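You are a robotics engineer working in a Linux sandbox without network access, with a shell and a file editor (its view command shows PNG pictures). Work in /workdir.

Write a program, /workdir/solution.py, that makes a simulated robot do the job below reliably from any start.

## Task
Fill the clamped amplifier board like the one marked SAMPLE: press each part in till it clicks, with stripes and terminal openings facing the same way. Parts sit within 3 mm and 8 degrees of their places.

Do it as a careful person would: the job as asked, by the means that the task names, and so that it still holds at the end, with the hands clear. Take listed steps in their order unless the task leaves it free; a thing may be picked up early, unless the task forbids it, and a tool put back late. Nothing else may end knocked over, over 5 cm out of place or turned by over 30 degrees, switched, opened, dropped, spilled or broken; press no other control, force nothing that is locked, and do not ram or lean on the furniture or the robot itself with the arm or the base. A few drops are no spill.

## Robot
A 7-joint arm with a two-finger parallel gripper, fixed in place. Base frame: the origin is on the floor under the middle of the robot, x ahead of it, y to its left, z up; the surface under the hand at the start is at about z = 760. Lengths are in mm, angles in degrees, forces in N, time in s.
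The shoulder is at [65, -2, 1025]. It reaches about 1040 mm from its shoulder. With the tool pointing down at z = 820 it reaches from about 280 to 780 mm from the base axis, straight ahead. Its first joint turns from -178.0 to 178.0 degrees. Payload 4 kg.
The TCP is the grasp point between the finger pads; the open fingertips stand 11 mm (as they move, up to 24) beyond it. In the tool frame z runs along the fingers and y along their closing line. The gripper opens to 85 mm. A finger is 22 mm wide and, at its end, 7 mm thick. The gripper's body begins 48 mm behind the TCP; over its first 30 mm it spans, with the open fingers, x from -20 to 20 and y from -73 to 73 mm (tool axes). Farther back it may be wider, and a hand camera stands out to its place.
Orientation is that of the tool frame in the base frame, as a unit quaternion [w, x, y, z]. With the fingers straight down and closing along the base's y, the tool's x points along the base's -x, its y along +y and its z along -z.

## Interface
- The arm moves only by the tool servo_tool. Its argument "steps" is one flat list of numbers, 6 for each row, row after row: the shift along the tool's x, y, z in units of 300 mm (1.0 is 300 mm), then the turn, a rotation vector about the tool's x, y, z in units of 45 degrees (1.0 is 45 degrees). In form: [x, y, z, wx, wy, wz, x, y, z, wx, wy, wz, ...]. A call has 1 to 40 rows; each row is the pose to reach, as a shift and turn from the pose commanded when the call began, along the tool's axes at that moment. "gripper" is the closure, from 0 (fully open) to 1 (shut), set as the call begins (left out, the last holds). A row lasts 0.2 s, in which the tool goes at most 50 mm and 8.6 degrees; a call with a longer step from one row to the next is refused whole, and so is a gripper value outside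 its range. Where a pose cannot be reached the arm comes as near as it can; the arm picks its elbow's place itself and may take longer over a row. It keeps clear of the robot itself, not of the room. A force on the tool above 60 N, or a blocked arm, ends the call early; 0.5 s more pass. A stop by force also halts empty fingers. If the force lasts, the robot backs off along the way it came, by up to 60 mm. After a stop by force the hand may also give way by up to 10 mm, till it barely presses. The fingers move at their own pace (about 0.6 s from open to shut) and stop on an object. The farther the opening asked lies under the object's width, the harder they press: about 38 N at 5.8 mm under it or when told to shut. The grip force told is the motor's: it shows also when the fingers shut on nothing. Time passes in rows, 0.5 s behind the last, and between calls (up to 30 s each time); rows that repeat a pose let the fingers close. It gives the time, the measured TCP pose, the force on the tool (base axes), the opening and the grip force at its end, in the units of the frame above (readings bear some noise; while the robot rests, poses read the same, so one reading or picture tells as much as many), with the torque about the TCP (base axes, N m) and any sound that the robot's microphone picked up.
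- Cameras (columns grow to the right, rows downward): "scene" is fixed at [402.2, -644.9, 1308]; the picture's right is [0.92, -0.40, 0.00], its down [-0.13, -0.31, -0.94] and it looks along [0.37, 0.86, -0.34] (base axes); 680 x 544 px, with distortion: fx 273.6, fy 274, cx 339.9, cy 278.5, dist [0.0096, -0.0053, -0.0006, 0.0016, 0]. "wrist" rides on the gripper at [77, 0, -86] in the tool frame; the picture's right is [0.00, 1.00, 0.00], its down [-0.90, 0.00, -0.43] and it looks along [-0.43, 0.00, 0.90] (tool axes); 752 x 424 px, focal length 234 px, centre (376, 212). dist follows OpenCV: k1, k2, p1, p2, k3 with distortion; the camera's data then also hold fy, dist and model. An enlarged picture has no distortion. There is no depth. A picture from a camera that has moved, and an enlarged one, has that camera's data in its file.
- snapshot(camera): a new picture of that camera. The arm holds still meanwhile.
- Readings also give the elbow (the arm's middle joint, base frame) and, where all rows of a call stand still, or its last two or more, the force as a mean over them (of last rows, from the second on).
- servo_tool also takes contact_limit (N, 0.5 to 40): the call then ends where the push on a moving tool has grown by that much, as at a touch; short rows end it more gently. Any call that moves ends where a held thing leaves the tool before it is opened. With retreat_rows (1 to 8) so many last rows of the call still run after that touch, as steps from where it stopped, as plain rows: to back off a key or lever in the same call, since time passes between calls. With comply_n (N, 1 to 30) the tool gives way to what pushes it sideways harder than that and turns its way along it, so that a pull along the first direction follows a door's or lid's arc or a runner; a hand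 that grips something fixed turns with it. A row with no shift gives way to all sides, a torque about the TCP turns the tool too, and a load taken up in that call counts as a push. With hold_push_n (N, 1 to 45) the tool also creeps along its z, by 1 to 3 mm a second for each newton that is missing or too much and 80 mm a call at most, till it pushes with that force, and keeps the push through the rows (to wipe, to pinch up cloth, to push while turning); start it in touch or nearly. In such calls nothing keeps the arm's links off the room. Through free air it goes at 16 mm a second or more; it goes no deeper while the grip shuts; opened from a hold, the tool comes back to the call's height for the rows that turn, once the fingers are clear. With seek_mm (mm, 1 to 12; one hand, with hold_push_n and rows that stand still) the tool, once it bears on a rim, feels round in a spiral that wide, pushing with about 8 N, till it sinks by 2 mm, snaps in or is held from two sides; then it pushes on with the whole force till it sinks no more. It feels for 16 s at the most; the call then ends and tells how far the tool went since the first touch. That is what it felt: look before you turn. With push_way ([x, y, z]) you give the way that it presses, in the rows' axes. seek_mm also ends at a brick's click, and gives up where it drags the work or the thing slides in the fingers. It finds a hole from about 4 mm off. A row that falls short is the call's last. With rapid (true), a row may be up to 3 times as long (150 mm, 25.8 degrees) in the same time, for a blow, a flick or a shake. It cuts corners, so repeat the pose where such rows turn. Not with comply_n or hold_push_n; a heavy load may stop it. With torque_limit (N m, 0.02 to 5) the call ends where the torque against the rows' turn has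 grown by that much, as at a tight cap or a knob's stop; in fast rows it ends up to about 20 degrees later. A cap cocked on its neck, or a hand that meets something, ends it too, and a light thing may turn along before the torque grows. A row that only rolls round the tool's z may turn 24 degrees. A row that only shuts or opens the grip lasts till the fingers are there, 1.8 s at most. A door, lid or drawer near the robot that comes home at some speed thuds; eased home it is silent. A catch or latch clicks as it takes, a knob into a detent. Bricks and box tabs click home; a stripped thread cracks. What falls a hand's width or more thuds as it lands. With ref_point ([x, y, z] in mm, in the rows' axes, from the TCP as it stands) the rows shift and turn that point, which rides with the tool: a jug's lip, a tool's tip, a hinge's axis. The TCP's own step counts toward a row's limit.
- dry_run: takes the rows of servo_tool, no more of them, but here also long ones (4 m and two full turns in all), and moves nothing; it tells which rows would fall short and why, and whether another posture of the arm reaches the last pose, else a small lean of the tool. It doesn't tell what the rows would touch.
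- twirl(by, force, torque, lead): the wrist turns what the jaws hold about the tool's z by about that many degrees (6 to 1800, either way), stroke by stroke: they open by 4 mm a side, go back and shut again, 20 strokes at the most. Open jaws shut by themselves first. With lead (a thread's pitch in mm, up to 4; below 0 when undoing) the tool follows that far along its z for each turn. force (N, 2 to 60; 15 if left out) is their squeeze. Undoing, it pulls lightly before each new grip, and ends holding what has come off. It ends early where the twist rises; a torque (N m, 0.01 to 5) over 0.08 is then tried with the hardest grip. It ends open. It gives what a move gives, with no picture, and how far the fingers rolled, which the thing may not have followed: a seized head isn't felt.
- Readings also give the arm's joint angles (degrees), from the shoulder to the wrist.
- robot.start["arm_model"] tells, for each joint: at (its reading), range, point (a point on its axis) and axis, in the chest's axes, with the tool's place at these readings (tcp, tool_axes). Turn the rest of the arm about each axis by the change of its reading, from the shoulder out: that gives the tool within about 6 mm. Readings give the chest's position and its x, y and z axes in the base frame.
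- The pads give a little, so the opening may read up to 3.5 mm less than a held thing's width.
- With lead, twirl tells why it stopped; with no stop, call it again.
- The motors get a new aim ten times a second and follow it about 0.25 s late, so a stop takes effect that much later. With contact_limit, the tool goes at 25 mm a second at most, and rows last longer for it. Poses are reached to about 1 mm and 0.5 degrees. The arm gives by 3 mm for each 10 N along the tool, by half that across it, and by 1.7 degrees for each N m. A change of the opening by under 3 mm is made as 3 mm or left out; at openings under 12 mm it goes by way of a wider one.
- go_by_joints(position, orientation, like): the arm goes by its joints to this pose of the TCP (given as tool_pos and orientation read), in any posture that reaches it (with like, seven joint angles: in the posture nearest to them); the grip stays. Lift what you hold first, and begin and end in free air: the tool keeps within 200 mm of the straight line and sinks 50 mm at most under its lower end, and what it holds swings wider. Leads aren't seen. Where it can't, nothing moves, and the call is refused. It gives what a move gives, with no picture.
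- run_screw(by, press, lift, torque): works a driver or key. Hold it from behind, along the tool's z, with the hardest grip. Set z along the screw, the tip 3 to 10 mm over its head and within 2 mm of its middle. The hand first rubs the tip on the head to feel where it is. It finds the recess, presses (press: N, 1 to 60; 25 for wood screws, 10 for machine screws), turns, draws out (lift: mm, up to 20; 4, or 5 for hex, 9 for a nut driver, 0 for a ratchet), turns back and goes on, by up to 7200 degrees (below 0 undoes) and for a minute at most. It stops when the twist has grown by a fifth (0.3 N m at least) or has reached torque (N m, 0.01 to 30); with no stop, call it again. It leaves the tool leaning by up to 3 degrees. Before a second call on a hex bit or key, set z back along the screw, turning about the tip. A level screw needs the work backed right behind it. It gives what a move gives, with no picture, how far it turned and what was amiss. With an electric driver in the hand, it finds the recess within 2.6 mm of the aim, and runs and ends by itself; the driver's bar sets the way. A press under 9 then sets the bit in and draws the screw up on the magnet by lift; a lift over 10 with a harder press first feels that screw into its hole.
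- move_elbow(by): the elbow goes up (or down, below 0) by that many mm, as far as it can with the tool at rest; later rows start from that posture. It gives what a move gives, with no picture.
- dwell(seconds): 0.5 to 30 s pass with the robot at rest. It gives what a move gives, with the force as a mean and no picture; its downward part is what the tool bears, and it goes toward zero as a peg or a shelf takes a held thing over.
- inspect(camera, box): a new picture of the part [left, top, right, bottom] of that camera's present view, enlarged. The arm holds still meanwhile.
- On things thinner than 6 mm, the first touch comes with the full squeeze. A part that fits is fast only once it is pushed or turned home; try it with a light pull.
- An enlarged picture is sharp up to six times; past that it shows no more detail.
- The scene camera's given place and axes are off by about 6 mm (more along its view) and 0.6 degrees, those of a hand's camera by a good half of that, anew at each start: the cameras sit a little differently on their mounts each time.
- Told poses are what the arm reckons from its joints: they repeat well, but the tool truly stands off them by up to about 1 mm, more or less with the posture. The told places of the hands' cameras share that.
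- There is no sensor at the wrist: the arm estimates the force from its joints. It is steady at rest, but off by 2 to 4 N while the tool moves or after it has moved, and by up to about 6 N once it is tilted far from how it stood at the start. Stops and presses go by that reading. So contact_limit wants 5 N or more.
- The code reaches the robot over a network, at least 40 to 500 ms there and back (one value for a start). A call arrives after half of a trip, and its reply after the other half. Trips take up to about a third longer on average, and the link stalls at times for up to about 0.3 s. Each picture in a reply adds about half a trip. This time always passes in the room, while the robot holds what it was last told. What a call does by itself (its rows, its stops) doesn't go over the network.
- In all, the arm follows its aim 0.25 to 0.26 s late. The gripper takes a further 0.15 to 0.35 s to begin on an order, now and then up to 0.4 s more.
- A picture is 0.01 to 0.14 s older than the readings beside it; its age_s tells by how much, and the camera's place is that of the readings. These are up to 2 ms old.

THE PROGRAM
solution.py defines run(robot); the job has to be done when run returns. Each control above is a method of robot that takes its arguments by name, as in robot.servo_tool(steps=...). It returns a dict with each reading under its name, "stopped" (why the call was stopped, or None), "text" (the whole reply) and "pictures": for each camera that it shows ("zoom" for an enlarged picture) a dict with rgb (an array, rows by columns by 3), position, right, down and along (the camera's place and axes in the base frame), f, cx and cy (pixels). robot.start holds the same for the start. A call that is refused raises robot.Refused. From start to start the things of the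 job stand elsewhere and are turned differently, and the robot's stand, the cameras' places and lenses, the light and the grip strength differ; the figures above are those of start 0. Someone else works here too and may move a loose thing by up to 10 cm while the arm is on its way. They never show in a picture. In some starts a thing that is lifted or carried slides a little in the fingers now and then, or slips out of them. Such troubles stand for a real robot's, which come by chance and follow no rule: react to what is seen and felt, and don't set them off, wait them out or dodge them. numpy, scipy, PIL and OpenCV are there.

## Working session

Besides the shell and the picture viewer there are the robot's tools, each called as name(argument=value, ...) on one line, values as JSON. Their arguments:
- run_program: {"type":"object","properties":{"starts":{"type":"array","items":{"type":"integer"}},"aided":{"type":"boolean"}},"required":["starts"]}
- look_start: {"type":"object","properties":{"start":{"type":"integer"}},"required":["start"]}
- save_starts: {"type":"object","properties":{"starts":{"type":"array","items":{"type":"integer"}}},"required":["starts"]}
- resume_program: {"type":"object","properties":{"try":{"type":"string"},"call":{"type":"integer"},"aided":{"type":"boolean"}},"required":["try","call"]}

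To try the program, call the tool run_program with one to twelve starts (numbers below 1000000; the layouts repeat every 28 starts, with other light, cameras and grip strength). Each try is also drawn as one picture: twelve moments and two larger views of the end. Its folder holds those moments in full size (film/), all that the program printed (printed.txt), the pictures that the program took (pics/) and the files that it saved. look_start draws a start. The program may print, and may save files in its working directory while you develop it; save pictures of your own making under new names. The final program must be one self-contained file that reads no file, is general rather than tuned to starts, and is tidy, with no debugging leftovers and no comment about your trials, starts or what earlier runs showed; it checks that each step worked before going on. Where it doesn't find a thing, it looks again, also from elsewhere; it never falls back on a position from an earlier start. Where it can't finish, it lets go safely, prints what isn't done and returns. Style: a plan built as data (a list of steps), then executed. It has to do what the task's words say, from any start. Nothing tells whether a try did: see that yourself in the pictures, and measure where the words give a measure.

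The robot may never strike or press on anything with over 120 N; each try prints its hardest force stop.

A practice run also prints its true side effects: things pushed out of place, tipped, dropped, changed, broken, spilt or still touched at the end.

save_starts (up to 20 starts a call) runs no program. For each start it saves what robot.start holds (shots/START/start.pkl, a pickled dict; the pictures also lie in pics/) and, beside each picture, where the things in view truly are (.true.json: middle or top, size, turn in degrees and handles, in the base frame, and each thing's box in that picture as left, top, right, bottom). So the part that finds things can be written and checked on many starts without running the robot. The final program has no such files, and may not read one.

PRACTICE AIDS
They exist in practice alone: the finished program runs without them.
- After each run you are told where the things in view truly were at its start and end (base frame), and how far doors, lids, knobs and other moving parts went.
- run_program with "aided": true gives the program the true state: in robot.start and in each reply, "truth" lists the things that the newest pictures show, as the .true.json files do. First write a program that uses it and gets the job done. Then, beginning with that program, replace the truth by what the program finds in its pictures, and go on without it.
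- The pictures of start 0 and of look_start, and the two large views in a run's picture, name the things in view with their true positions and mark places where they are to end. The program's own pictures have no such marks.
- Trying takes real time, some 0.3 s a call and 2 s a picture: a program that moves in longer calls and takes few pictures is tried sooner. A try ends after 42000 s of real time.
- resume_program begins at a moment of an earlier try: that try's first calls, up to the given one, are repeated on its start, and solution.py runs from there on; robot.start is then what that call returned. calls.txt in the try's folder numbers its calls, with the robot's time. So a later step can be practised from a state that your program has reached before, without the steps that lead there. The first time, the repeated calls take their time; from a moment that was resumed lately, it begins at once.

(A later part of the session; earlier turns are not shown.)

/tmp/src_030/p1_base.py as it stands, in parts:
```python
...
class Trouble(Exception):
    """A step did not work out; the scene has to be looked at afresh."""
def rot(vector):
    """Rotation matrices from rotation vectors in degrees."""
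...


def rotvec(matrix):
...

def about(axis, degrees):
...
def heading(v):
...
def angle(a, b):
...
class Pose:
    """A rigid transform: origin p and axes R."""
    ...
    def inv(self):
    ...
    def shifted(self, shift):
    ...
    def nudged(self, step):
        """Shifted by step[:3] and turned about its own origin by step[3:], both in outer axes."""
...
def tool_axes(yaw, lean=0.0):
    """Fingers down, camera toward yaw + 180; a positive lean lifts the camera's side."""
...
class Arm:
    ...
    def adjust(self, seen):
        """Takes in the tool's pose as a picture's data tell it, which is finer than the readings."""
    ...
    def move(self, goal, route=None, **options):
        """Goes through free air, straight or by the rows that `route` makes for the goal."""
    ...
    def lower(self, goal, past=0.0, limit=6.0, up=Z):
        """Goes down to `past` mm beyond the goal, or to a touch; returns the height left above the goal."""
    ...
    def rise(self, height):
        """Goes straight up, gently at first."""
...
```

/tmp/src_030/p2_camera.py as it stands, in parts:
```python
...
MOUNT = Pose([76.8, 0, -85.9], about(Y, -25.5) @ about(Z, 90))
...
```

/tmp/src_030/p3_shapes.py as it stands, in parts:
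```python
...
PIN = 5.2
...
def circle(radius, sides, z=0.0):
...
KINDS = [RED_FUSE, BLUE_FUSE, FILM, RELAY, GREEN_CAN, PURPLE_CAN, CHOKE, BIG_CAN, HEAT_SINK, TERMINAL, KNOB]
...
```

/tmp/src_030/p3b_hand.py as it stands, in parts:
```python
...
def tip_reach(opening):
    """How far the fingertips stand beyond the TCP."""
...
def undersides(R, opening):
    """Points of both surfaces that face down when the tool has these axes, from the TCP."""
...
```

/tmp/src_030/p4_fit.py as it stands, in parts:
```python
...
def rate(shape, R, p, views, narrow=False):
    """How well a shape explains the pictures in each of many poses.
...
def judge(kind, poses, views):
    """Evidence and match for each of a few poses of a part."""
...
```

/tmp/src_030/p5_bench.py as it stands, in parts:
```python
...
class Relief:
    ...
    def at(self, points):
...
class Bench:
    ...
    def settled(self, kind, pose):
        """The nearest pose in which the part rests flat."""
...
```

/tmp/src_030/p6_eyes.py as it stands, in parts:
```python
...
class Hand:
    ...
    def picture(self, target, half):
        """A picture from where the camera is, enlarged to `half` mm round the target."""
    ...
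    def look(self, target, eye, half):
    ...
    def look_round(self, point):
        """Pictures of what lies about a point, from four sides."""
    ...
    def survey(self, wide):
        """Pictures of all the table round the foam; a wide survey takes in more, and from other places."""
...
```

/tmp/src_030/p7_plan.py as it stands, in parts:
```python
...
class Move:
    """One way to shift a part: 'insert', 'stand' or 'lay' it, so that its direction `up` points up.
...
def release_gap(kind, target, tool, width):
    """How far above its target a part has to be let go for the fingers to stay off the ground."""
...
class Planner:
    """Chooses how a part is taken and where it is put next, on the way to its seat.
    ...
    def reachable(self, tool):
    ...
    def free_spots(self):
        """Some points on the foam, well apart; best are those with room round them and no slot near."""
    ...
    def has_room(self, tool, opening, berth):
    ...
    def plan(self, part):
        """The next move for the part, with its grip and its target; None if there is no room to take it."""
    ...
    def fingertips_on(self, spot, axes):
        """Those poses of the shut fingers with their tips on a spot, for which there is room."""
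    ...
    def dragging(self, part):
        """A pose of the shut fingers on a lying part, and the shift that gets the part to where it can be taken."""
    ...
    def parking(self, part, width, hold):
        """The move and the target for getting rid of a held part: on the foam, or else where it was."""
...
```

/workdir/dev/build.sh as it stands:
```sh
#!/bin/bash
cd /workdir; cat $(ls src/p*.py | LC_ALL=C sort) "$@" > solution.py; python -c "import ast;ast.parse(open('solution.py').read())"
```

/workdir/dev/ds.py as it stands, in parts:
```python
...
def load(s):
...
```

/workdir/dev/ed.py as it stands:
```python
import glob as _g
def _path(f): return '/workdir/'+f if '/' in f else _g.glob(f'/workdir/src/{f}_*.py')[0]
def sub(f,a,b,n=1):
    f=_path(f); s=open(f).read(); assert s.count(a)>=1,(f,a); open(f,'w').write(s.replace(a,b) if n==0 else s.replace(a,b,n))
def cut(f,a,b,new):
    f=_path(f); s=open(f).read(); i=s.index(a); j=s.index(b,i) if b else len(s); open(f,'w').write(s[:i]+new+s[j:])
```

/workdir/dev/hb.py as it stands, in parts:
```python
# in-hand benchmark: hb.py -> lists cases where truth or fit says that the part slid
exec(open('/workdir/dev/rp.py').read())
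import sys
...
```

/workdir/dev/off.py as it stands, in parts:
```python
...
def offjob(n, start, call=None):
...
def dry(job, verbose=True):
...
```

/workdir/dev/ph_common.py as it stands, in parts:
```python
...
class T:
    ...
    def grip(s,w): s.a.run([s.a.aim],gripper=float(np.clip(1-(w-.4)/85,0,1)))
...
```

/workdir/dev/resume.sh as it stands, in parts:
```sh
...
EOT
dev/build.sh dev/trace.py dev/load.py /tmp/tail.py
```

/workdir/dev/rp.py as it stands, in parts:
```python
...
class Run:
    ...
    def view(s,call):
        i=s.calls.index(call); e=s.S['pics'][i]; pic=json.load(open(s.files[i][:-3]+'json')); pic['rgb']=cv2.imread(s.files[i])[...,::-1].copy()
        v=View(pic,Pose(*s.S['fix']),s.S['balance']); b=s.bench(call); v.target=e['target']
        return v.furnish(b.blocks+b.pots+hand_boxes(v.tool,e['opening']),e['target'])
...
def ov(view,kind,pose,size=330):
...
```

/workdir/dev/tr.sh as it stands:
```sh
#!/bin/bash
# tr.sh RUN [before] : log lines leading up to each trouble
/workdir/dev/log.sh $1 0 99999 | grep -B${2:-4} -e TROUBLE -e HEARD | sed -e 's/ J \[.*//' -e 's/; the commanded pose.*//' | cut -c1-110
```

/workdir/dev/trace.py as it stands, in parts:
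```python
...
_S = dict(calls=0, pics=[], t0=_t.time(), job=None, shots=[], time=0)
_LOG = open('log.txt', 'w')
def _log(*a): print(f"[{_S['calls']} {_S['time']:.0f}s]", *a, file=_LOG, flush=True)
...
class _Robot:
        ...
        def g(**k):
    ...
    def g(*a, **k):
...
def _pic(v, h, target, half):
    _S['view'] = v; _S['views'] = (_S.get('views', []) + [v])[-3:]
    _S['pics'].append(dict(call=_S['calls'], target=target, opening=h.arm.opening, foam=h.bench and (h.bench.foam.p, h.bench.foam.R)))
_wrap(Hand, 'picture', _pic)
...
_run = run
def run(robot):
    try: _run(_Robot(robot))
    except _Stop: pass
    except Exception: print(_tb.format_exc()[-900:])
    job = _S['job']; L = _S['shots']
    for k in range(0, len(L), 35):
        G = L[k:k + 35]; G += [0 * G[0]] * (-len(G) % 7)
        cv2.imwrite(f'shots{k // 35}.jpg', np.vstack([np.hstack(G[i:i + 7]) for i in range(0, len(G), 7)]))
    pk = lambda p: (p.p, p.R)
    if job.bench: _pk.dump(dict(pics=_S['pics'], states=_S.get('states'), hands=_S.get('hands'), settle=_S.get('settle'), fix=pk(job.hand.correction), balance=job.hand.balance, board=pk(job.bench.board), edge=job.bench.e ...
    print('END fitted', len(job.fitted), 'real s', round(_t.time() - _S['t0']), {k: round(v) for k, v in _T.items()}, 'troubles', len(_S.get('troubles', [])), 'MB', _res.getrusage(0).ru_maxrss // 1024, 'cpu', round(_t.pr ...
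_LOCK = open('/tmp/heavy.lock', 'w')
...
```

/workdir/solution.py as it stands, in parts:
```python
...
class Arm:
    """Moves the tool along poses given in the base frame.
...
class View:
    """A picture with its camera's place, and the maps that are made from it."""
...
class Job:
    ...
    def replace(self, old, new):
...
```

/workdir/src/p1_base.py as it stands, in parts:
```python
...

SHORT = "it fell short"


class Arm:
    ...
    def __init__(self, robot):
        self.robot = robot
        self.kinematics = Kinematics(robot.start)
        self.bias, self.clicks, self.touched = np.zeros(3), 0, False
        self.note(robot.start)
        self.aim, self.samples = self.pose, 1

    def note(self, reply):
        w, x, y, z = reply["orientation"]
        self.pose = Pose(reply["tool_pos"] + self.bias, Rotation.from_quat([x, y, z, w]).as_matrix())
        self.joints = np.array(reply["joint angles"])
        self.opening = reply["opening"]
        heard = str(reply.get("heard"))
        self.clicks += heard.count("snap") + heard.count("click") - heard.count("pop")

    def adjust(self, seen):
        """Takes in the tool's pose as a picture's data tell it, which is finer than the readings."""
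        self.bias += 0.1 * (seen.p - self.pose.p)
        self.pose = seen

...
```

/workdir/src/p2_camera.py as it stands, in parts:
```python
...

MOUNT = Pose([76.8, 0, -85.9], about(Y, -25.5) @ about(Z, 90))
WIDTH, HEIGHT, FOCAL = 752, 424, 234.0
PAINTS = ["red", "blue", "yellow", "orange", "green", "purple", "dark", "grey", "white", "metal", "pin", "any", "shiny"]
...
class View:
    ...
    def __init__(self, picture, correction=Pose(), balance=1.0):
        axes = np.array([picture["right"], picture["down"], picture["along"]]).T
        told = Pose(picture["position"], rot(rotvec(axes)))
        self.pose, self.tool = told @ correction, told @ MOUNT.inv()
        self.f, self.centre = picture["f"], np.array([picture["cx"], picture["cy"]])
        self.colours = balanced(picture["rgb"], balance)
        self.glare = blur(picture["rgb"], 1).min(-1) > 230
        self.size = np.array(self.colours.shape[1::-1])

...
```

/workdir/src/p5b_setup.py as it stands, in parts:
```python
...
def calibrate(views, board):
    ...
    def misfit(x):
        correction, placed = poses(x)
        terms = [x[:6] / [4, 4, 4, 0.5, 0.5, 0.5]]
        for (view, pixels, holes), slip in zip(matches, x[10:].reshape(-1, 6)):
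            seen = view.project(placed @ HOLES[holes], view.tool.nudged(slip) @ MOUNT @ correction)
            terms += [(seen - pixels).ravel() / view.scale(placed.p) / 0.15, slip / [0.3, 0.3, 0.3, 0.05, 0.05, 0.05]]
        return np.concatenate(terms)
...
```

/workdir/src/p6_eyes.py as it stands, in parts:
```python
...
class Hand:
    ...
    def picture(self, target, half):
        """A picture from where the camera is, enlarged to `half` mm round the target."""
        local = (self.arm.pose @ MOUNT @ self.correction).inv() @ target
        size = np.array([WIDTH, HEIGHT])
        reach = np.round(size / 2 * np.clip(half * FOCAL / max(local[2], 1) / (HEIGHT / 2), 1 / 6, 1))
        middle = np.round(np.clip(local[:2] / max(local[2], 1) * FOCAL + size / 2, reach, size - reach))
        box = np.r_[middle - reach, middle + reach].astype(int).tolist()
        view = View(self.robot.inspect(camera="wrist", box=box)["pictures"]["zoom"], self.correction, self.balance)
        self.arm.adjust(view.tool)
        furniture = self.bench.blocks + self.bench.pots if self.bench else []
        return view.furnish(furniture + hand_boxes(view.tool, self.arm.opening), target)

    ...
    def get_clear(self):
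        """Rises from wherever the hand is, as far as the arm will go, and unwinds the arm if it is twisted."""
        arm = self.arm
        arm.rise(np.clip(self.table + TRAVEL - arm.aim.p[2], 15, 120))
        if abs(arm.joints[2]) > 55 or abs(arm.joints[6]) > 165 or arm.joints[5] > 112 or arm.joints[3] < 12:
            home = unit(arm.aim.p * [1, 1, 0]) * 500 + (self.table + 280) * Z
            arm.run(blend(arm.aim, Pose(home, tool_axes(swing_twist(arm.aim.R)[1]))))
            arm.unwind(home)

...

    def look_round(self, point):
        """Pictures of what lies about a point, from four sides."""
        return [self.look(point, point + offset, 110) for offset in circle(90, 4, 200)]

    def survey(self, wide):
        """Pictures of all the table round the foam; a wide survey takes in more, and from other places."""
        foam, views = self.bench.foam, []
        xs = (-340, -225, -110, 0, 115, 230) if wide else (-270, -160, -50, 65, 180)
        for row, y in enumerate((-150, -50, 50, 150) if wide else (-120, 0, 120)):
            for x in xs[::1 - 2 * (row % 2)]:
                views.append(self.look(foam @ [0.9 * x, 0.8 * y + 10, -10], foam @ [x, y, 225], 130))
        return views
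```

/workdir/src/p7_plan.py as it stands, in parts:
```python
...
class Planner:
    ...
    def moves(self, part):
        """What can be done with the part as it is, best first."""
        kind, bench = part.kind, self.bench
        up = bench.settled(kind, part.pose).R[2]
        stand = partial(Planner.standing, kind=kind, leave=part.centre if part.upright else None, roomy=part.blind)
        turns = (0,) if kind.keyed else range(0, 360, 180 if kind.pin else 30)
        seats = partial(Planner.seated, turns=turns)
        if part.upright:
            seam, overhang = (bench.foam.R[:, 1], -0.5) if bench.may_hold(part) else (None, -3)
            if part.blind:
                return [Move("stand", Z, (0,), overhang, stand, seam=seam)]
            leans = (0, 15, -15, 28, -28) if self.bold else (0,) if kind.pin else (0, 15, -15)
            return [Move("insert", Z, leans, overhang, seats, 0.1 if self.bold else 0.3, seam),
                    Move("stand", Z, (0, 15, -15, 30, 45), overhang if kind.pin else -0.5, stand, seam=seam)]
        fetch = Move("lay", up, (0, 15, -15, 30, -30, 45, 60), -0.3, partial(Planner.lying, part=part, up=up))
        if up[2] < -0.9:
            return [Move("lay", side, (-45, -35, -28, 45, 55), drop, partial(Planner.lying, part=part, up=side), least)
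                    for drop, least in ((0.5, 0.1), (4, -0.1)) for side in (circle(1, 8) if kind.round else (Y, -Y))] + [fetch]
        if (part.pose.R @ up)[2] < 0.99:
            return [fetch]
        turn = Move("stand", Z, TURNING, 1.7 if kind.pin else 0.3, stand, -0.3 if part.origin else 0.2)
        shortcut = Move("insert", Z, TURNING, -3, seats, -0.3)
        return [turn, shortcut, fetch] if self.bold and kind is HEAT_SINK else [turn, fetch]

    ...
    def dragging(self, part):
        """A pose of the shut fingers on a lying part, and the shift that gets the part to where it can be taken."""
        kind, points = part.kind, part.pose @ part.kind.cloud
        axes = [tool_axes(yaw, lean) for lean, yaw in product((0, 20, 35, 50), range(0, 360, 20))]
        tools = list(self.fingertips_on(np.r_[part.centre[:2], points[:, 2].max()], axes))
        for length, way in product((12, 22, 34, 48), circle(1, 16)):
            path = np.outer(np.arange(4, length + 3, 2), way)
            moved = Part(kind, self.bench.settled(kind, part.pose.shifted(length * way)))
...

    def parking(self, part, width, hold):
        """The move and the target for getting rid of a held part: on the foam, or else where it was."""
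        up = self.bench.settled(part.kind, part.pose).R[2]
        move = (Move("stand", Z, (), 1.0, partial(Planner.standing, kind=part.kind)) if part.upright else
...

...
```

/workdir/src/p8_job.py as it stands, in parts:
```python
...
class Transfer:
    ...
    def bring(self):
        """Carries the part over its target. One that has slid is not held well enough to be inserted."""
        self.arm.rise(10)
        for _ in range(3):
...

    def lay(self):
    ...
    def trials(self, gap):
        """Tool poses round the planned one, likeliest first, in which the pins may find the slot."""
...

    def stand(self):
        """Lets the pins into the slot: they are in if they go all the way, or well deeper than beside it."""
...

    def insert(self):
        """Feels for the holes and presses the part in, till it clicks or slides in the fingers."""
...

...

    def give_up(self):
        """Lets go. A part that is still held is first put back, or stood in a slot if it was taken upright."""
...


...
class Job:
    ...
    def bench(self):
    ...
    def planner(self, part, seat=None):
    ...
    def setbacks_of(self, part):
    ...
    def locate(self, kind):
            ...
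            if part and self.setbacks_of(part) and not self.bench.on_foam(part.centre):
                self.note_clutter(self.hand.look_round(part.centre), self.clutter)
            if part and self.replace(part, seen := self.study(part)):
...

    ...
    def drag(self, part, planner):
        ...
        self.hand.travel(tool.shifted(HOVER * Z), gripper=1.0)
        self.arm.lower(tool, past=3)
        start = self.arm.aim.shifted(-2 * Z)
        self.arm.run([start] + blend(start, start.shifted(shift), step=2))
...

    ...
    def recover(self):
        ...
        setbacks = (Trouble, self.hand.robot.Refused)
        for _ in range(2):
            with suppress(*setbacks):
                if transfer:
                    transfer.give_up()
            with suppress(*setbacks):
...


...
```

```bash
cd /workdir && cat > /tmp/c2.py <<'E'
exec(open('/workdir/dev/off.py').read())
np.set_printoptions(precision=2)
for s in range(28):
    st=pickle.load(open(f'/workdir/shots/{s}/start.pkl','rb')); w,x,y,z=st['orientation']
    tool=Pose(st['tool_pos'],Rotation.from_quat([x,y,z,w]).as_matrix()); p=st['pictures']['wrist']
    cam=Pose(p['position'],np.array([p['right'],p['down'],p['along']]).T); m=tool.inv()@cam
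    print(s,m.p,rotvec(m.R@MOUNT.R.T),round(p['f'],1),p['cx'],p['cy'],p['rgb'].shape[:2], p.get('dist'))
E
python /tmp/c2.py
```

```text
0 [ 76.63  -0.29 -86.25] [-0.02  0.07  0.04] 233.9 376.0 212.0 (424, 752) None
1 [ 77.     0.45 -86.  ] [-0.04  0.01  0.09] 233.9 376.0 212.0 (424, 752) None
2 [ 76.6  -0.7 -86.1] [-0.   -0.08 -0.1 ] 233.9 376.0 212.0 (424, 752) None
3 [ 76.7    0.39 -85.8 ] [-0.03  0.11 -0.05] 233.9 376.0 212.0 (424, 752) None
4 [ 77.    0.5 -86.3] [-0.02 -0.01 -0.04] 233.9 376.0 212.0 (424, 752) None
5 [ 77.27  -0.18 -85.85] [ 0.   -0.08 -0.06] 233.9 376.0 212.0 (424, 752) None
6 [ 77.3  -0.1 -85.9] [0.08 0.01 0.02] 233.9 376.0 212.0 (424, 752) None
7 [ 76.3    0.05 -85.9 ] [ 0.03 -0.08  0.  ] 233.9 376.0 212.0 (424, 752) None
8 [ 76.43   0.08 -85.85] [-0.13  0.07 -0.04] 233.9 376.0 212.0 (424, 752) None
9 [ 77.3   0.6 -86.1] [ 0.01  0.06 -0.06] 233.9 376.0 212.0 (424, 752) None
10 [ 76.13   0.7  -85.85] [0.05 0.   0.04] 233.9 376.0 212.0 (424, 752) None
11 [ 76.47   0.5  -86.05] [0.04 0.01 0.05] 233.9 376.0 212.0 (424, 752) None
12 [ 76.43  -0.6  -86.05] [ 0.04  0.05 -0.05] 233.9 376.0 212.0 (424, 752) None
13 [ 76.5   -0.27 -86.2 ] [-0.13 -0.04  0.01] 233.9 376.0 212.0 (424, 752) None
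14 [ 76.3   -0.57 -85.9 ] [-0.04  0.01  0.09] 233.9 376.0 212.0 (424, 752) None
15 [ 77.6  -0.4 -85.8] [-0.07 -0.04  0.05] 233.9 376.0 212.0 (424, 752) None
16 [ 76.9   0.  -85.8] [-0.08 -0.03 -0.1 ] 233.9 376.0 212.0 (424, 752) None
17 [ 76.1  -0.4 -86.2] [-0.03  0.09 -0.05] 233.9 376.0 212.0 (424, 752) None
18 [ 78.83   0.07 -85.36] [ 0.12  0.07 -0.07] 233.9 376.0 212.0 (424, 752) None
19 [ 76.5    0.77 -86.1 ] [-0.03  0.07 -0.04] 233.9 376.0 212.0 (424, 752) None
20 [ 77.3    0.53 -85.9 ] [-0.04 -0.08  0.05] 233.9 376.0 212.0 (424, 752) None
21 [ 77.1   0.  -86. ] [0.08 0.08 0.07] 233.9 376.0 212.0 (424, 752) None
22 [ 76.4    0.25 -86.  ] [0.   0.06 0.12] 233.9 376.0 212.0 (424, 752) None
23 [ 77.   -0.7 -85.9] [-0.01  0.04 -0.05] 233.9 376.0 212.0 (424, 752) None
24 [ 76.97   0.65 -85.95] [-0.04 -0.06  0.04] 233.9 376.0 212.0 (424, 752) None
25 [ 76.83   0.5  -86.05] [-0.04  0.1   0.02] 233.9 376.0 212.0 (424, 752) None
26 [ 76.33   0.15 -85.95] [ 0.02  0.05 -0.07] 233.9 376.0 212.0 (424, 752) None
27 [ 77.    0.4 -86.2] [ 0.11 -0.01 -0.03] 233.9 376.0 212.0 (424, 752) None
```

```bash
cd /workdir && python - <<'E'
exec(open('/workdir/dev/ed.py').read())
sub('p2','''MOUNT = Pose([76.8, 0, -85.9], about(Y, -25.5) @ about(Z, 90))
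''','')
sub('p1','''SHORT = "it fell short"
''','''SHORT = "it fell short"
MOUNT = Pose([76.8, 0, -85.9], about(Y, -25.5) @ about(Z, 90))  # the camera's usual pose in the tool frame
''')
sub('p1','''        self.bias, self.clicks, self.touched = np.zeros(3), 0, False
''','''        self.bias, self.clicks, self.touched = np.zeros(3), 0, False
        self.normal, self.sums = 0.1 * np.eye(6), np.zeros(6)
''')
sub('p1','''        self.pose = Pose(reply["tool_pos"] + self.bias,''','''        self.reading = np.array(reply["tool_pos"])
        self.pose = Pose(self.reading + self.bias,''')
cut('p1','    def adjust(self, seen):','    def run(','''    def adjust(self, camera):
        """The tool's pose as the camera's told pose gives it, which is finer than the readings.

        The readings have a bias, and the camera may be told to sit off its usual place; both are fitted as they go.
        """
        tool = camera @ MOUNT.inv()
        slopes = np.hstack([np.eye(3), tool.R])
        self.normal += slopes.T @ slopes
        self.sums += slopes.T @ (tool.p - self.reading)
        self.bias, offset = np.linalg.solve(self.normal, self.sums).reshape(2, 3)
        self.pose = tool.shifted(-tool.R @ offset)
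        return self.pose

''')
sub('p2','''        told = Pose(picture["position"], rot(rotvec(axes)))
        self.pose, self.tool = told @ correction, told @ MOUNT.inv()
''','''        self.told = Pose(picture["position"], rot(rotvec(axes)))
        self.pose, self.tool = self.told @ correction, self.told @ MOUNT.inv()
''')
sub('p6','        self.arm.adjust(view.tool)\n','        view.tool = self.arm.adjust(view.told)\n')
sub('p5b','view.tool.nudged(slip) @ MOUNT @ correction','view.told.nudged(slip) @ correction')
sub('dev/trace.py',"dict(call=_S['calls'], target=target,","dict(call=_S['calls'], target=target, tool=(v.tool.p, v.tool.R), reading=h.arm.reading,")
sub('dev/rp.py',"v.target=e['target']","v.target=e['target']; v.tool=Pose(*e['tool']) if 'tool' in e else v.tool")
sub('dev/trace.py',"'cpu', round(_t.process_time()))","'cpu', round(_t.process_time()), np.linalg.solve(job.arm.normal, job.arm.sums))")
E
for s in 15 16 21 25 26; do echo "#### $s"; dev/tr.sh 030_start$s 4 | awk 'BEGIN{RS="--\n"} /TROUBLE/{print}' | head -42; done
```

```text
#### 15
[459] L -0.1 touch
[467] knob at [-11.7 -3.9 7.9] t90 s0.82 m0.3 14
[467] PLAN stand knob lean 64 w 16.0 m0.37
[474] ih [-0.3 0. -0.7] turn 3.0 
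[474] TROUBLE the knob sits badly in the fingers

#### 16
[133] PLAN stand relay lean 64 w 20.0 m0.34
[140] ih [0.1 0.1 0.1] turn -0.0 E [0.7 -0.9 -0.5] y1 t0
[148] relay at [48.4 -24.7 8.3] t0 s1.06 m0.5 0 E [-0.1 0.7 0.1] y-1 t0
[148] PLAN insert relay lean 0 w 16.0 m0.82
[155] TROUBLE stopped in row 4: the held thing left the tool

[414] INS film cap 8 off [0.2 0.2 0. ]
[416] == C3
[422] green cap at [213.2 78.6 -6.8] t90 s0.84 m0.2 5 E [-0.2 1.4 0.6] y-89 t90
[422] PLAN lay green cap lean 0 w 13.0 m0.97
[424] TROUBLE the green cap is no longer where it was

#### 21
[566] ih [-0. 0.1 -0. ] turn 0.0 E [-0.4 0.5 0.1] y-0 t1
[568] L 1.1 touch
[569] seek [-0.6, -0.1, -3.2] None sank
[570] INS purple cap 10 off [-0. -0.1 -2. ]
[571] HEARD snap
[572] == J2
[578] term at [-152.5 -116.6 -7.4] t90 s0.73 m0.2 0 E [-0.6 -0.4 0.1] y-0 t90
[578] PLAN lay term lean 0 w 20.0 m0.88
[581] TROUBLE the term is no longer where it was

[676] == HS1
[690] heat sink at [212.3 -40.4 -2.7] t90 s0.87 m0.4 180 E [-0.5 -0.4 -0.3] y0 t90
[690] PLAN insert heat sink! lean 60 w 40.0 m-0.28
[697] ih [0.5 0.1 0.4] turn -0.0 E [0.7 0.4 0.4] y-0 t0
[697] TROUBLE the heat sink sits badly in the fingers

[855] relay at [57.7 50.4 8.1] t0 s1.04 m0.6 0 E [-0.5 -0.2 -0. ] y0 t0
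[855] PLAN stand relay lean 0 w 20.0 m0.71
[864] foam came along False t41 0.0
[868] foam came along False t0 0.0
[874] TROUBLE the relay has slipped in the fingers

#### 25
[374] seek [0.1, -0.1, -1.0] snap sank
[375] INS film cap 8 off [0. 0.2 0.3]
[377] == L2
[383] choke at [-214.7 150.4 -4.1] t90 s0.90 m0.5 12 E [0.1 0.9 0.3] y-0 t90
[383] TROUBLE there is no room to take the choke

[974] PLAN insert green cap lean 0 w 13.0 m0.68
[983] foam came along False t34 12.7
[987] foam came along False t0 12.7
[990] ih [-0.1 -0. 1.4] turn -8.0 E [-1.2 0.1 1.3] y1 t8
[990] TROUBLE the green cap does not sit still in the fingers

#### 26
[559] seek [-0.1, -0.8, -1.1] snap sank
[560] INS film cap 11 off [0.3 -0.4 0.3]
[562] == C4
[568] green cap at [-191.2 146.9 -6.6] t90 s0.80 m0.8 4 E [1.2 0.8 -0.4] y1 t90
[568] TROUBLE there is no room to take the green cap

[742] L 7.6 touch
[745] L 7.7 touch
[748] L 7.7 touch
[751] L 7.5 touch
[752] TROUBLE the pins of the large cap do not find the slot
[755] TROUBLE it fell short
[759] TROUBLE it fell short

[851] seek [0.1, -0.3, -1.0] snap sank
[852] INS large cap 13 off [0.6 -0.1 0.6]
[854] == C6
[860] purple cap at [-132.7 15.3 -6.7] t90 s0.76 m0.6 159 E [0.6 0.3 0.4] y-180 t90
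[860] TROUBLE there is no room to take the purple cap
[861] == C6
[875] purple cap at [-133.6 14.7 -7.2] t90 s0.74 m0.6 0 E [0.8 0.6 -0.1] y-180 t90
[875] TROUBLE there is no room to take the purple cap

[1030] seek [-0.7, -0.4, -1.2] snap sank
[1031] INS blue fuse 16 off [0.1 -0.7 0.4]
[1033] == F1
[1040] red fuse at [152.9 98.8 -10.5] t90 s0.93 m0.3 1 E [1.1 -0.2 -0.4] y0 t90
[1040] TROUBLE there is no room to take the red fuse
[1043] == F1
[1057] red fuse at [151.7 98.2 -10.6] t90 s0.93 m0.2 0 E [1. -0. -0.5] y0 t90
[1057] TROUBLE there is no room to take the red fuse

[1215] seek [0.2, -0.6, -3.6] snap sank
[1216] INS purple cap 18 off [0.5 -0. -2. ]
[1218] == F1
[1232] red fuse at [151. 99.2 -10.9] t90 s0.90 m0.0 0 E [1.2 0.1 -0.7] y0 t90
[1232] TROUBLE there is no room to take the red fuse or to drag it out
[1233] == F1
[1247] red fuse at [150.7 101.1 -10.6] t90 s0.91 m0.3 0 E [1. -0. -0.5] y-0 t90
[1247] TROUBLE there is no room to take the red fuse or to drag it out
[1256] sample VOL:k6 BASS:k4 K1:r9 L1:c7 K2:r8 J1:t7/7 C3:g6/33 C5:p7/39 J2:t6/7 C7:f7 C8:f6 C4:g5/23 C1:l6/24
[1286] found 1 missing [] low []
```

```bash
cd /workdir && dev/log.sh 030_start26 700 850 | cut -c1-150; python dev/why.py 30 26 1247 && python dev/raw.py 030_start26 1236 1240 1243 1245 1247 && python -c "
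import cv2,numpy as np
a=cv2.imread('/tmp/h.png'); b=cv2.imread('/tmp/g.jpg'); a=cv2.resize(a,(466,358))[47:310]; b[263:,932:]=a
cv2.imwrite('/tmp/g.jpg',b)"
```

```text
[700] L 7.6 touch
[703] L 7.6 touch
[706] L 7.5 touch
[709] L 7.6 touch
[712] L 7.4 touch
[715] L 7.5 touch
[718] L 7.8 touch
[721] L 7.5 touch
[724] L 7.5 touch
[727] L 7.7 touch
[730] L 7.4 touch
[733] L 7.7 touch
[736] L 7.6 touch
[739] L 7.7 touch
[742] L 7.6 touch
[745] L 7.7 touch
[748] L 7.7 touch
[751] L 7.5 touch
[752] TROUBLE the pins of the large cap do not find the slot J [26. 46. 30. 99. -68. 45. -75.]
[755] TROUBLE it fell short J [-3. 68. -3. 123. -134. 85. -96.]
[759] TROUBLE it fell short J [-3. 68. -3. 123. -134. 86. -97.]
[766] NOT FOUND large cap at [22.1 -2. 12.4] t90 s1.00 
[801] large cap at [67.9 50.2 18.2] t180 s0.67 m0.5 1
[801] found 7 missing [] low []
[801] == C1
[807] large cap at [65.7 47.4 17.9] t180 s0.68 m3.6 1
[807] PLAN lay large cap lean 28 w 25.0 m0.36
[815] L 0.7 touch
[824] large cap at [13.3 -2.2 12.2] t90 s0.76 m2.2 11
[824] PLAN stand large cap lean 64 w 25.0 m0.53
[832] ih [0.5 -0.1 0.4] turn 0.0 
[834] L 2.0
[840] large cap at [48.4 -24.7 17.9] t0 s0.72 m0.5 1
[840] PLAN insert large cap lean 0 w 25.0 m0.95
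[848] ih [-0.2 -0. -0.2] turn 0.0 
[850] L 1.8 touch
red fuse [151. 101. -11.] tilt 90 r 806.0
stand 0 usable 0 []
lay 14 usable 0 [(0, -15, 22), (0, 147, 18)]
```

View /tmp/g.jpg

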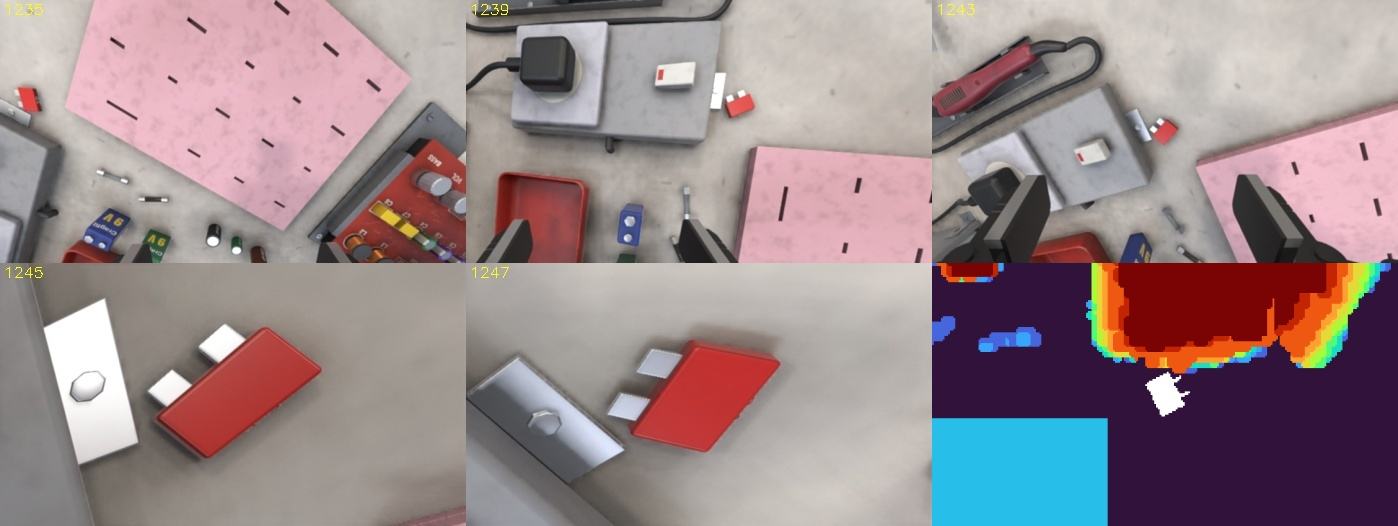

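```bash
cd /workdir && dev/log.sh 030_start26 600 660 | cut -c1-150; grep -h DRAG runs/0[23]*/log.txt | head; python dev/shots.py 030_start26 "large cap|in hand|hover" 615 810
```

```text
[605] L -0.1 touch
[614] green cap at [-12.4 0.8 6. ] t90 s0.77 m1.0 1 E [1. 0.7 0.1] y-0 t90
[614] PLAN stand green cap lean 64 w 13.0 m0.33
[621] ih [0.2 -0.2 0.2] turn 0.0 E [0.9 -0.1 0.1] y-2 t0
[629] green cap at [1. -64.8 10.8] t0 s0.92 m1.0 2 E [0.5 0.1 0.3] y-0 t0
[629] PLAN insert green cap lean 0 w 13.0 m0.88
[636] ih [0.1 -0. 0.1] turn 0.0 E [0.5 -0.4 0.4] y-0 t0
[638] L 2.0 touch
[639] seek [-0.3, -0.4, -3.3] snap sank
[640] HEARD pop
[640] INS green cap 11 off [0.3 -0.3 -1.6]
[641] HEARD snap
[642] == C1
[648] large cap at [-13.9 102.6 -0.8] t90 s0.93 m0.3 1
[648] PLAN lay large cap lean 0 w 41.5 m0.34
[655] L -0.3 touch
[1363 3763s]   DRAG [-8.5  8.5  0. ] lean 50
[1385 3826s]   DRAG [-11.1   4.6   0. ] lean 50
[1399 3874s]   DRAG [-4.6 11.1  0. ] lean 50
[1421 3939s]   DRAG [-8.5  8.5  0. ] lean 50
[746 1955s]   DRAG [ -4.5 -11.1   0. ] lean 35
```

View /tmp/g.jpg

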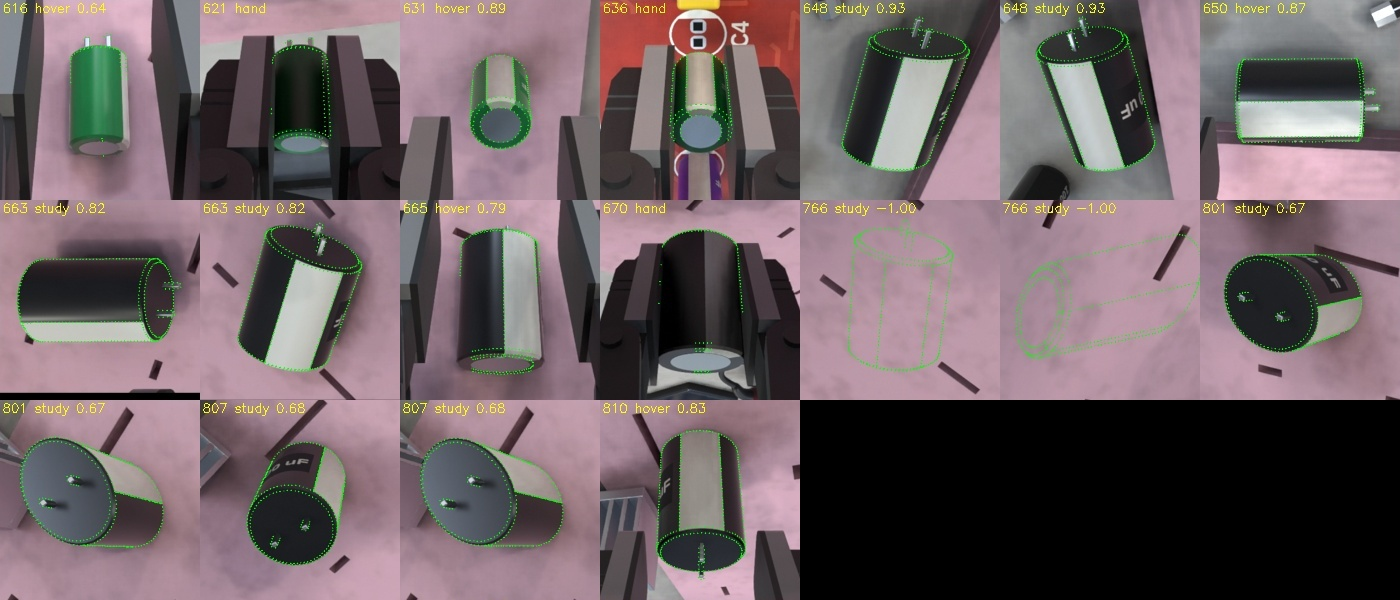

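```bash
cd /workdir && awk '{c=substr($1,2)+0; if((c>=660&&c<=680)||(c>=750&&c<=766))print}' runs/030_start26/log.txt | cut -c1-190; cat > /tmp/h1.py <<'E'
exec(open('/workdir/dev/rp.py').read())
r=Run(30,26); call,name,hp,_=[h for h in r.S['hands'] if h[0]==670][0]; kind=[q for q in KINDS if q.name==name][0]
v=r.view(670); hold=Pose(*hp); taken=v.tool@hold; side=v.tool.R[:,1]; centre=taken@kind.middle
slide,turn=np.reshape(np.meshgrid(np.arange(-9,9.1,.75),range(-45,46,3)),(2,-1)); R=about(side,turn)@taken.R; p=centre+np.outer(slide,Z)-R@kind.middle
ev,m=rate(kind.fine,R,p,[v],True); o=np.argsort(-ev)[:6]; print([(slide[i],turn[i],ev[i].round(),m[i].round(2)) for i in o], judge(kind,[taken],[v]))
cv2.imwrite('/tmp/g.jpg',np.hstack([ov(v,kind,taken,400),ov(v,kind,Pose(p[o[0]],R[o[0]]),400)]))
E
python /tmp/h1.py
```

```text
[663 1671s] study large capacitor at [21.7 -2.  12.4] tilt 90 score 0.82 moved 9.9 33
[663 1671s] PLAN stand large capacitor lean 64 w 25.0 open 33.0 merit 0.52
[665 1679s]   hover match 0.79 shift [ 0.3 -0.3 -0. ] J [-41.  78. -60. 102. -27.  14. 117.]
[666 1683s]   lower left -0.3  Fz 0.8 
[667 1684s]   took 24.4 F [-0.5, 1.6, 0.9]
[670 1692s]   in hand match shift [-0.  -0.1 -0. ] turn -0.0 
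[673 1705s]   lower left 4.8 touch Fz 1.3 
[676 1709s]   lower left 7.6 touch Fz 1.8 
[679 1713s]   lower left 7.6 touch Fz 1.2 
[751 1828s]   lower left 7.5 touch Fz 1.6 
[752 1829s] TROUBLE the pins of the large capacitor do not find the slot J [ 26.  46.  30.  99. -68.  45. -75.]
[755 1839s] TROUBLE the arm was stopped on its way: it fell short J [  -3.   68.   -3.  123. -134.   85.  -96.]
[759 1847s] TROUBLE the arm was stopped on its way: it fell short J [  -3.   68.   -3.  123. -134.   86.  -97.]
[766 1862s] study NOT FOUND large capacitor at [22.1 -2.  12.4] tilt 90 score 1.00 
[(np.float64(0.0), np.float64(0.0), np.float64(93.0), np.float64(0.5)), (np.float64(0.0), np.float64(3.0), np.float64(92.0), np.float64(0.49)), (np.float64(0.0), np.float64(-3.0), np.float64(91.0), np.float64(0.49)), (np.float64(0.0), np.float64(-6.0), np.float64(81.0), np.float64(0.45)), (np.float64(-0.75), np.float64(-9.0), np.float64(78.0), np.float64(0.44)), (np.float64(-0.75), np.float64(-12.0), np.float64(76.0), np.float64(0.44))] (array([93.1]), array([0.5]))
```

View /tmp/g.jpg

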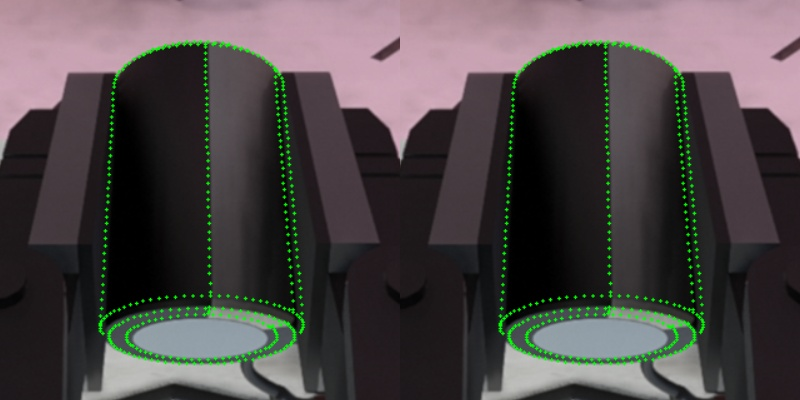

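```bash
cd /workdir && for f in $(grep -l DRAG runs/0[23]*/log.txt); do echo $f; grep -B1 -A5 DRAG $f | grep -v -e ' foam \[' -e hover -e took | cut -c1-140 | head -24; done
```

```text
runs/028_start1/log.txt
[1363 3763s] study heat sink at [327.8 153.4  -3. ] tilt 90 score 0.48 moved 0.9 0
[1363 3763s]   DRAG [-8.5  8.5  0. ] lean 50
[1365 3784s]   lower left -3.6  Fz 0.5 
[1385 3826s] study heat sink at [327.8 154.   -3. ] tilt 90 score 0.45 moved 11.4 180
[1385 3826s]   DRAG [-11.1   4.6   0. ] lean 50
[1387 3847s]   lower left -3.1  Fz 0.5 
[1399 3874s] study heat sink at [328.1 147.5   7.4] tilt 88 score 0.50 moved 18.7 127
[1399 3874s]   DRAG [-4.6 11.1  0. ] lean 50
[1401 3897s]   lower left -2.9  Fz 3.1 
[1421 3939s] study heat sink at [328.  154.1  10.5] tilt 69 score 0.44 moved 8.4 24
[1421 3939s]   DRAG [-8.5  8.5  0. ] lean 50
[1423 3956s]   lower left -3.4  Fz 1.0 
[1435 3983s] study NOT FOUND heat sink at [319.8 162.2   6. ] tilt 90 score 1.00 
[1469 4062s] study heat sink at [-131.9   24.1    3.3] tilt 124 score 0.83 moved 1.5 179 ERR [0.2 0.2 0.5] yaw 0 tilt 124
[1469 4062s] found 4 missing [] low ['knob at [230.4 203.5  -4.7] tilt 101 score 0.49']
runs/028_start7/log.txt
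[746 1955s] study film capacitor at [ 86.  169.3  -9.1] tilt 90 score 0.85 moved 0.4 180 ERR [-0.1 -0.6  0.3] yaw -0 tilt 90
[746 1955s]   DRAG [ -4.5 -11.1   0. ] lean 35
[748 1984s]   lower left 0.3  Fz 2.4 
[756 2002s] study film capacitor at [ 82.9 154.3  -9. ] tilt 90 score 0.87 moved 1.5 180 ERR [ 0.  -1.5  0.4] yaw -0 tilt 90
[756 2002s] PLAN lay film capacitor lean 30 w 22.2 open 25.2 merit -0.39
```

```bash
cd /workdir && python - <<'E'
exec(open('/workdir/dev/ed.py').read())
cut('p8','    def stand(self):','    def insert(self):','''    def feel_for_slot(self):
        """Whether the pins go in: all the way, or well deeper than beside the slot. Ends if the part has shifted."""
        gap = release_gap(self.kind, self.target, self.tool, self.grip.width)
        goals, touches, deep, lowest = list(self.trials(gap)), [], max(2.2, gap + 1.3), np.inf
        while goals:
            goal = goals.pop(0)
            self.arm.move(goal.shifted(9.5 * Z))
            left = self.arm.lower(goal, past=-gap, limit=5)
            if left < deep:
                return True
            if left > np.clip(lowest + 1.8, PIN + 1.5, PIN + 3):
                break
            self.arm.rise(4)
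            deep, lowest = max(deep, min(left - 2, 4.0)), min(lowest, left)
            goals[:0] = [earlier for height, earlier in touches if height < deep]
            touches = [touch for touch in [*touches, (left, goal)] if touch[0] >= deep]
        return False

    def stand(self):
        if not self.kind.pin:
            self.lay()
        elif not self.feel_for_slot():
            self.bring()
            if not self.feel_for_slot():
                raise Trouble(f"the pins of the {self.kind.name} do not find the slot")

''')
sub('p6','if abs(arm.joints[2]) > 55 or abs(arm.joints[6]) > 165 or arm.joints[5] > 112 or arm.joints[3] < 12:',
 'if (np.abs(arm.joints[[2, 4, 5, 6]]) > [55, 80, 112, 165]).any() or arm.joints[3] < 12:')
cut('p8','    def give_up(self):','            self.arm.rise(10)','''    def give_up(self, anyhow):
        """Lets go. A part that is still held is first put back, stood in a slot, or set down on the foam anyhow."""
        if self.hold and self.arm.opening > 1.5:
            self.move, self.target = self.planner.parking(self.part, self.grip.width, self.hold, anyhow)
''')
sub('p8','''        for _ in range(2):
            with suppress(*setbacks):
                if transfer:
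                    transfer.give_up()''','''        for anyhow in (False, False, True):
            with suppress(*setbacks):
                if transfer:
                    transfer.give_up(anyhow)''')
cut('p7','    def parking(','        up = self.bench.settled(part.kind','''    def parking(self, part, width, hold, anyhow):
        """The move and the target for getting rid of a held part: on the foam, or else where it was."""
        if anyhow:
            tool = Pose(self.free_spots[0], tool_axes(heading(self.free_spots[0]) + 180))
            depth = max((hold @ part.kind.hull)[:, 2].max(), tip_reach(width))
            return Move("lay", Z, (), 0, None), tool.shifted(depth * Z) @ hold
''')
sub('p7','''        fetch = Move("lay", up, (0, 15, -15, 30, -30, 45, 60), -0.3, partial(Planner.lying, part=part, up=up))''',
'''        leans = (0, 15, -15, 30, -30, 45, 60) + (7, -7) * self.bold
        fetch = Move("lay", up, leans, -0.3, partial(Planner.lying, part=part, up=up))''')
sub('p7','''        axes = [tool_axes(yaw, lean) for lean, yaw in product((0, 20, 35, 50), range(0, 360, 20))]
''','''        slants = ((0, 0), (20, 0), (0, 20), (0, -20), (35, 0), (0, 35), (0, -35), (50, 0))
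        axes = [tool_axes(yaw, lean) @ about(X, roll) for (lean, roll), yaw in product(slants, range(0, 360, 20))]
''')
sub('p8','''        self.arm.lower(tool, past=3)
        start = self.arm.aim.shifted(-2 * Z)''','''        if abs(self.arm.lower(tool, past=3)) > 2.5:
            raise Trouble(f"the {part.kind.name} is not felt where it is seen")
        start = self.arm.aim.shifted(-2 * Z)''')
cut('p6','    def look_round(','    def survey(','''    def look_round(self, point, again):
        """Pictures of what lies about a point, from four sides, or else from six and at a slant."""
        return [self.look(point, point + offset, 110) for offset in (circle(170, 6, 180) if again else circle(90, 4, 200))]

''')
sub('p8','self.hand.look_round(part.centre), self.clutter','self.hand.look_round(part.centre, self.setbacks_of(part) > 1), self.clutter')
E
cat > /tmp/w7.py <<'E'
exec(open('/workdir/dev/off.py').read())
job=offjob(30,26,max(k for k in pickle.load(open('/workdir/runs/030_start26/state.pkl','rb'))['states'] if k<=1247)); part=job.parts[-1]
pl=job.planner(part,[s for k,s in job.seats.values() if k is part.kind][0]); t=time.time()
print(pl.plan(part), time.time()-t)
tool,shift,moved=pl.dragging(part); print(angle(tool.R[:,2],-Z),job.bench.foam.R.T@shift,time.time()-t)
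dry(job)
E
python /tmp/w7.py
```

```text
(<__main__.Move object at 0x7f62ed7cf820>, <__main__.Grip object at 0x7f62ed518180>, <__main__.Pose object at 0x7f62ed160fb0>) 9.916959524154663Traceback (most recent call last):
  File "/tmp/w7.py", line 5, in <module>
    tool,shift,moved=pl.dragging(part); print(angle(tool.R[:,2],-Z),job.bench.foam.R.T@shift,time.time()-t)
                     ~~~~~~~~~~~^^^^^^
  File "/workdir/src/p7_plan.py", line 277, in dragging
    raise Trouble(f"there is no room to take the {kind.name} or to drag it out")
Trouble: there is no room to take the red fuse or to drag it out
```

```bash
cd /workdir && cat > /tmp/w8.py <<'E'
exec(open('/tmp/w7.py').read().split('print(pl.plan')[0])
m,g,tg=pl.plan(part); print(angle(g.tool.R[:,2],-Z),g.width,g.opening,g.merit)
self=pl; kind, points = part.kind, part.pose @ part.kind.cloud
for lean,roll in ((0, 0), (20, 0), (0, 20), (0, -20), (35, 0), (0, 35), (0, -35), (50, 0),(0,50)):
  room=0;reach=0
  for yaw in range(0,360,20):
    R=tool_axes(yaw,lean)@about(X,roll); tips = undersides(R, 0)[0]; spot=np.r_[part.centre[:2], points[:, 2].max()]
    tool = Pose(spot - tips[tips[:, 2] < tips[:, 2].min() + 0.3].mean(0), R)
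    a=self.has_room(tool.shifted(-3 * Z), 0, 2); room+=a; reach+=a and self.reachable(tool)
  print(lean,roll,room,reach)
print([(not (self.reliefs[0].at(points + np.outer(np.arange(4, 25, 2), way)[:, None]) > points[:, 2] + 1.5).any()) for way in circle(1,16)])
E
python /tmp/w8.py; cat src/p3b_hand.py
```

```text
6.9999999999999725 22.263746488843577 26.263746488843577 -0.36975671007265376
0 0 0 0
20 0 0 0
0 20 0 0
0 -20 0 0
35 0 0 0
0 35 0 0
0 -35 0 0
50 0 0 0
0 50 0 0
[False, False, False, False, False, False, True, True, True, True, True, True, True, True, True, False]


# ---------------------------------------------------------------- the hand's shape

FINGER = 11.0
PAD = 34.0


def tip_reach(opening):
    """How far the fingertips stand beyond the TCP."""
    return np.sqrt(57.15 ** 2 - (opening / 2 - 6) ** 2) - 34.2


def finger_blocks(opening):
    """Corners of the blocks that make up both fingers, in the tool frame."""
    half, tip = opening / 2, tip_reach(opening)
    blocks = [([-FINGER, half, tip - 38], [FINGER, half + 7, tip]),
              ([-8, half + 7, tip - 40], [8, half + 13, tip - 7]),
              ([-15, max(0, half - 10), -50], [15, half + 29, tip - 38])]
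    return [(np.multiply(low, [1, side, 1]), np.multiply(high, [1, side, 1])) for low, high in blocks for side in (-1, 1)]


def palm_blocks(opening):
    """Corners of the blocks that make up the hand's body, its camera and the wrist."""
    side = max(opening / 2 + 52, 50)
    return [([-21, -side, -80], [21, side, -46]), ([-40, -45, -135], [40, 45, -74]),
            ([-54, -25, -115], [-28, 25, -76]), ([40, -17, -114], [90, 17, -77]), ([60, -17, -114], [98, 17, -92]),
            ([-48, -48, -165], [80, 48, -128]), ([-50, -50, -340], [50, 50, -160])]


def hand_boxes(tool, opening):
    return [Box(tool, low, high, "hand") for low, high in finger_blocks(opening) + palm_blocks(opening)[:1]]


def surface(blocks, pitch):
    """Points on the blocks' faces, each followed by its face's normal."""
    rows = []
    for low, high in blocks:
        low, high = np.minimum(low, high), np.maximum(low, high)
        lines = [np.linspace(a, b, int(np.ceil((b - a) / pitch)) + 1) for a, b in zip(low, high)]
        for axis, (side, level) in product(range(3), ((-1, low), (1, high))):
            face = np.meshgrid(*lines[:axis], level[axis], *lines[axis + 1:])
            points = np.stack(face, -1).reshape(-1, 3)
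            rows.append(np.hstack([points, np.tile(side * np.eye(3)[axis], (len(points), 1))]))
    return np.vstack(rows)


@cache
def hand_surfaces(opening):
    """The surfaces of the fingers' ends, and of the rest of the hand."""
    blocks = finger_blocks(opening)
    return surface(blocks[:4], 2.0), surface(blocks[4:] + palm_blocks(opening), 12.0)


def undersides(R, opening):
    """Points of both surfaces that face down when the tool has these axes, from the TCP."""
    return [rows[rows[:, 3:] @ R[2] < -0.05, :3] @ R.T for rows in hand_surfaces(round(opening))]
```

```bash
cd /workdir && python - <<'E'
exec(open('/workdir/dev/ed.py').read())
sub('p7','''        tools = list(self.fingertips_on(np.r_[part.centre[:2], points[:, 2].max()], axes))
''','''        top = np.r_[part.centre[:2], points[:, 2].max()]
        tools = list(islice((tool for aside in (0, *circle(6, 8)) for tool in self.fingertips_on(top + aside, axes)), 60))
''')
E
python /tmp/w7.py; python dev/why.py 30 26 875; python dev/why.py 30 26 568; python dev/why.py 30 25 383
```

```text
(<__main__.Move object at 0x7fca84ee4510>, <__main__.Grip object at 0x7fca84ee4050>, <__main__.Pose object at 0x7fca84b2cfb0>) 10.132590293884277
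19.999999999999993 [-12.  -0.   0.] 12.365470170974731
0 F1 red fuse [151. 101. -11.] tilt 90:! lay(7,-0.37) lay(0,0.73) stand(64,-0.00) insert(0,0.74) 14s
purple capacitor [-134.   15.   -7.] tilt 90 r 622.0
stand 0 usable 0 []
lay 0 usable 0 []
green capacitor [-191.  147.   -7.] tilt 90 r 742.0
stand 0 usable 0 []
lay 0 usable 0 []
choke [-215.  150.   -4.] tilt 90 r 692.0
stand 0 usable 0 []
lay 0 usable 0 []
```

```bash
cd /workdir && dev/build.sh dev/trace.py; cp -r src /tmp/src_031; python - <<'E'
exec(open('/workdir/solution.py').read().replace("open('log.txt', 'w')","open('/tmp/l.txt','w')"))
import pickle
class R:
    start=pickle.load(open('/workdir/shots/18/start.pkl','rb'))
a=Arm(R); v=View(R.start['pictures']['wrist']); print(a.adjust(v.told).p, a.reading, a.bias)
E
```

```text
[ 416.1  194.2 1082.8] [ 417.2  194.2 1083.1] [-1.  -0.  -0.3]
```

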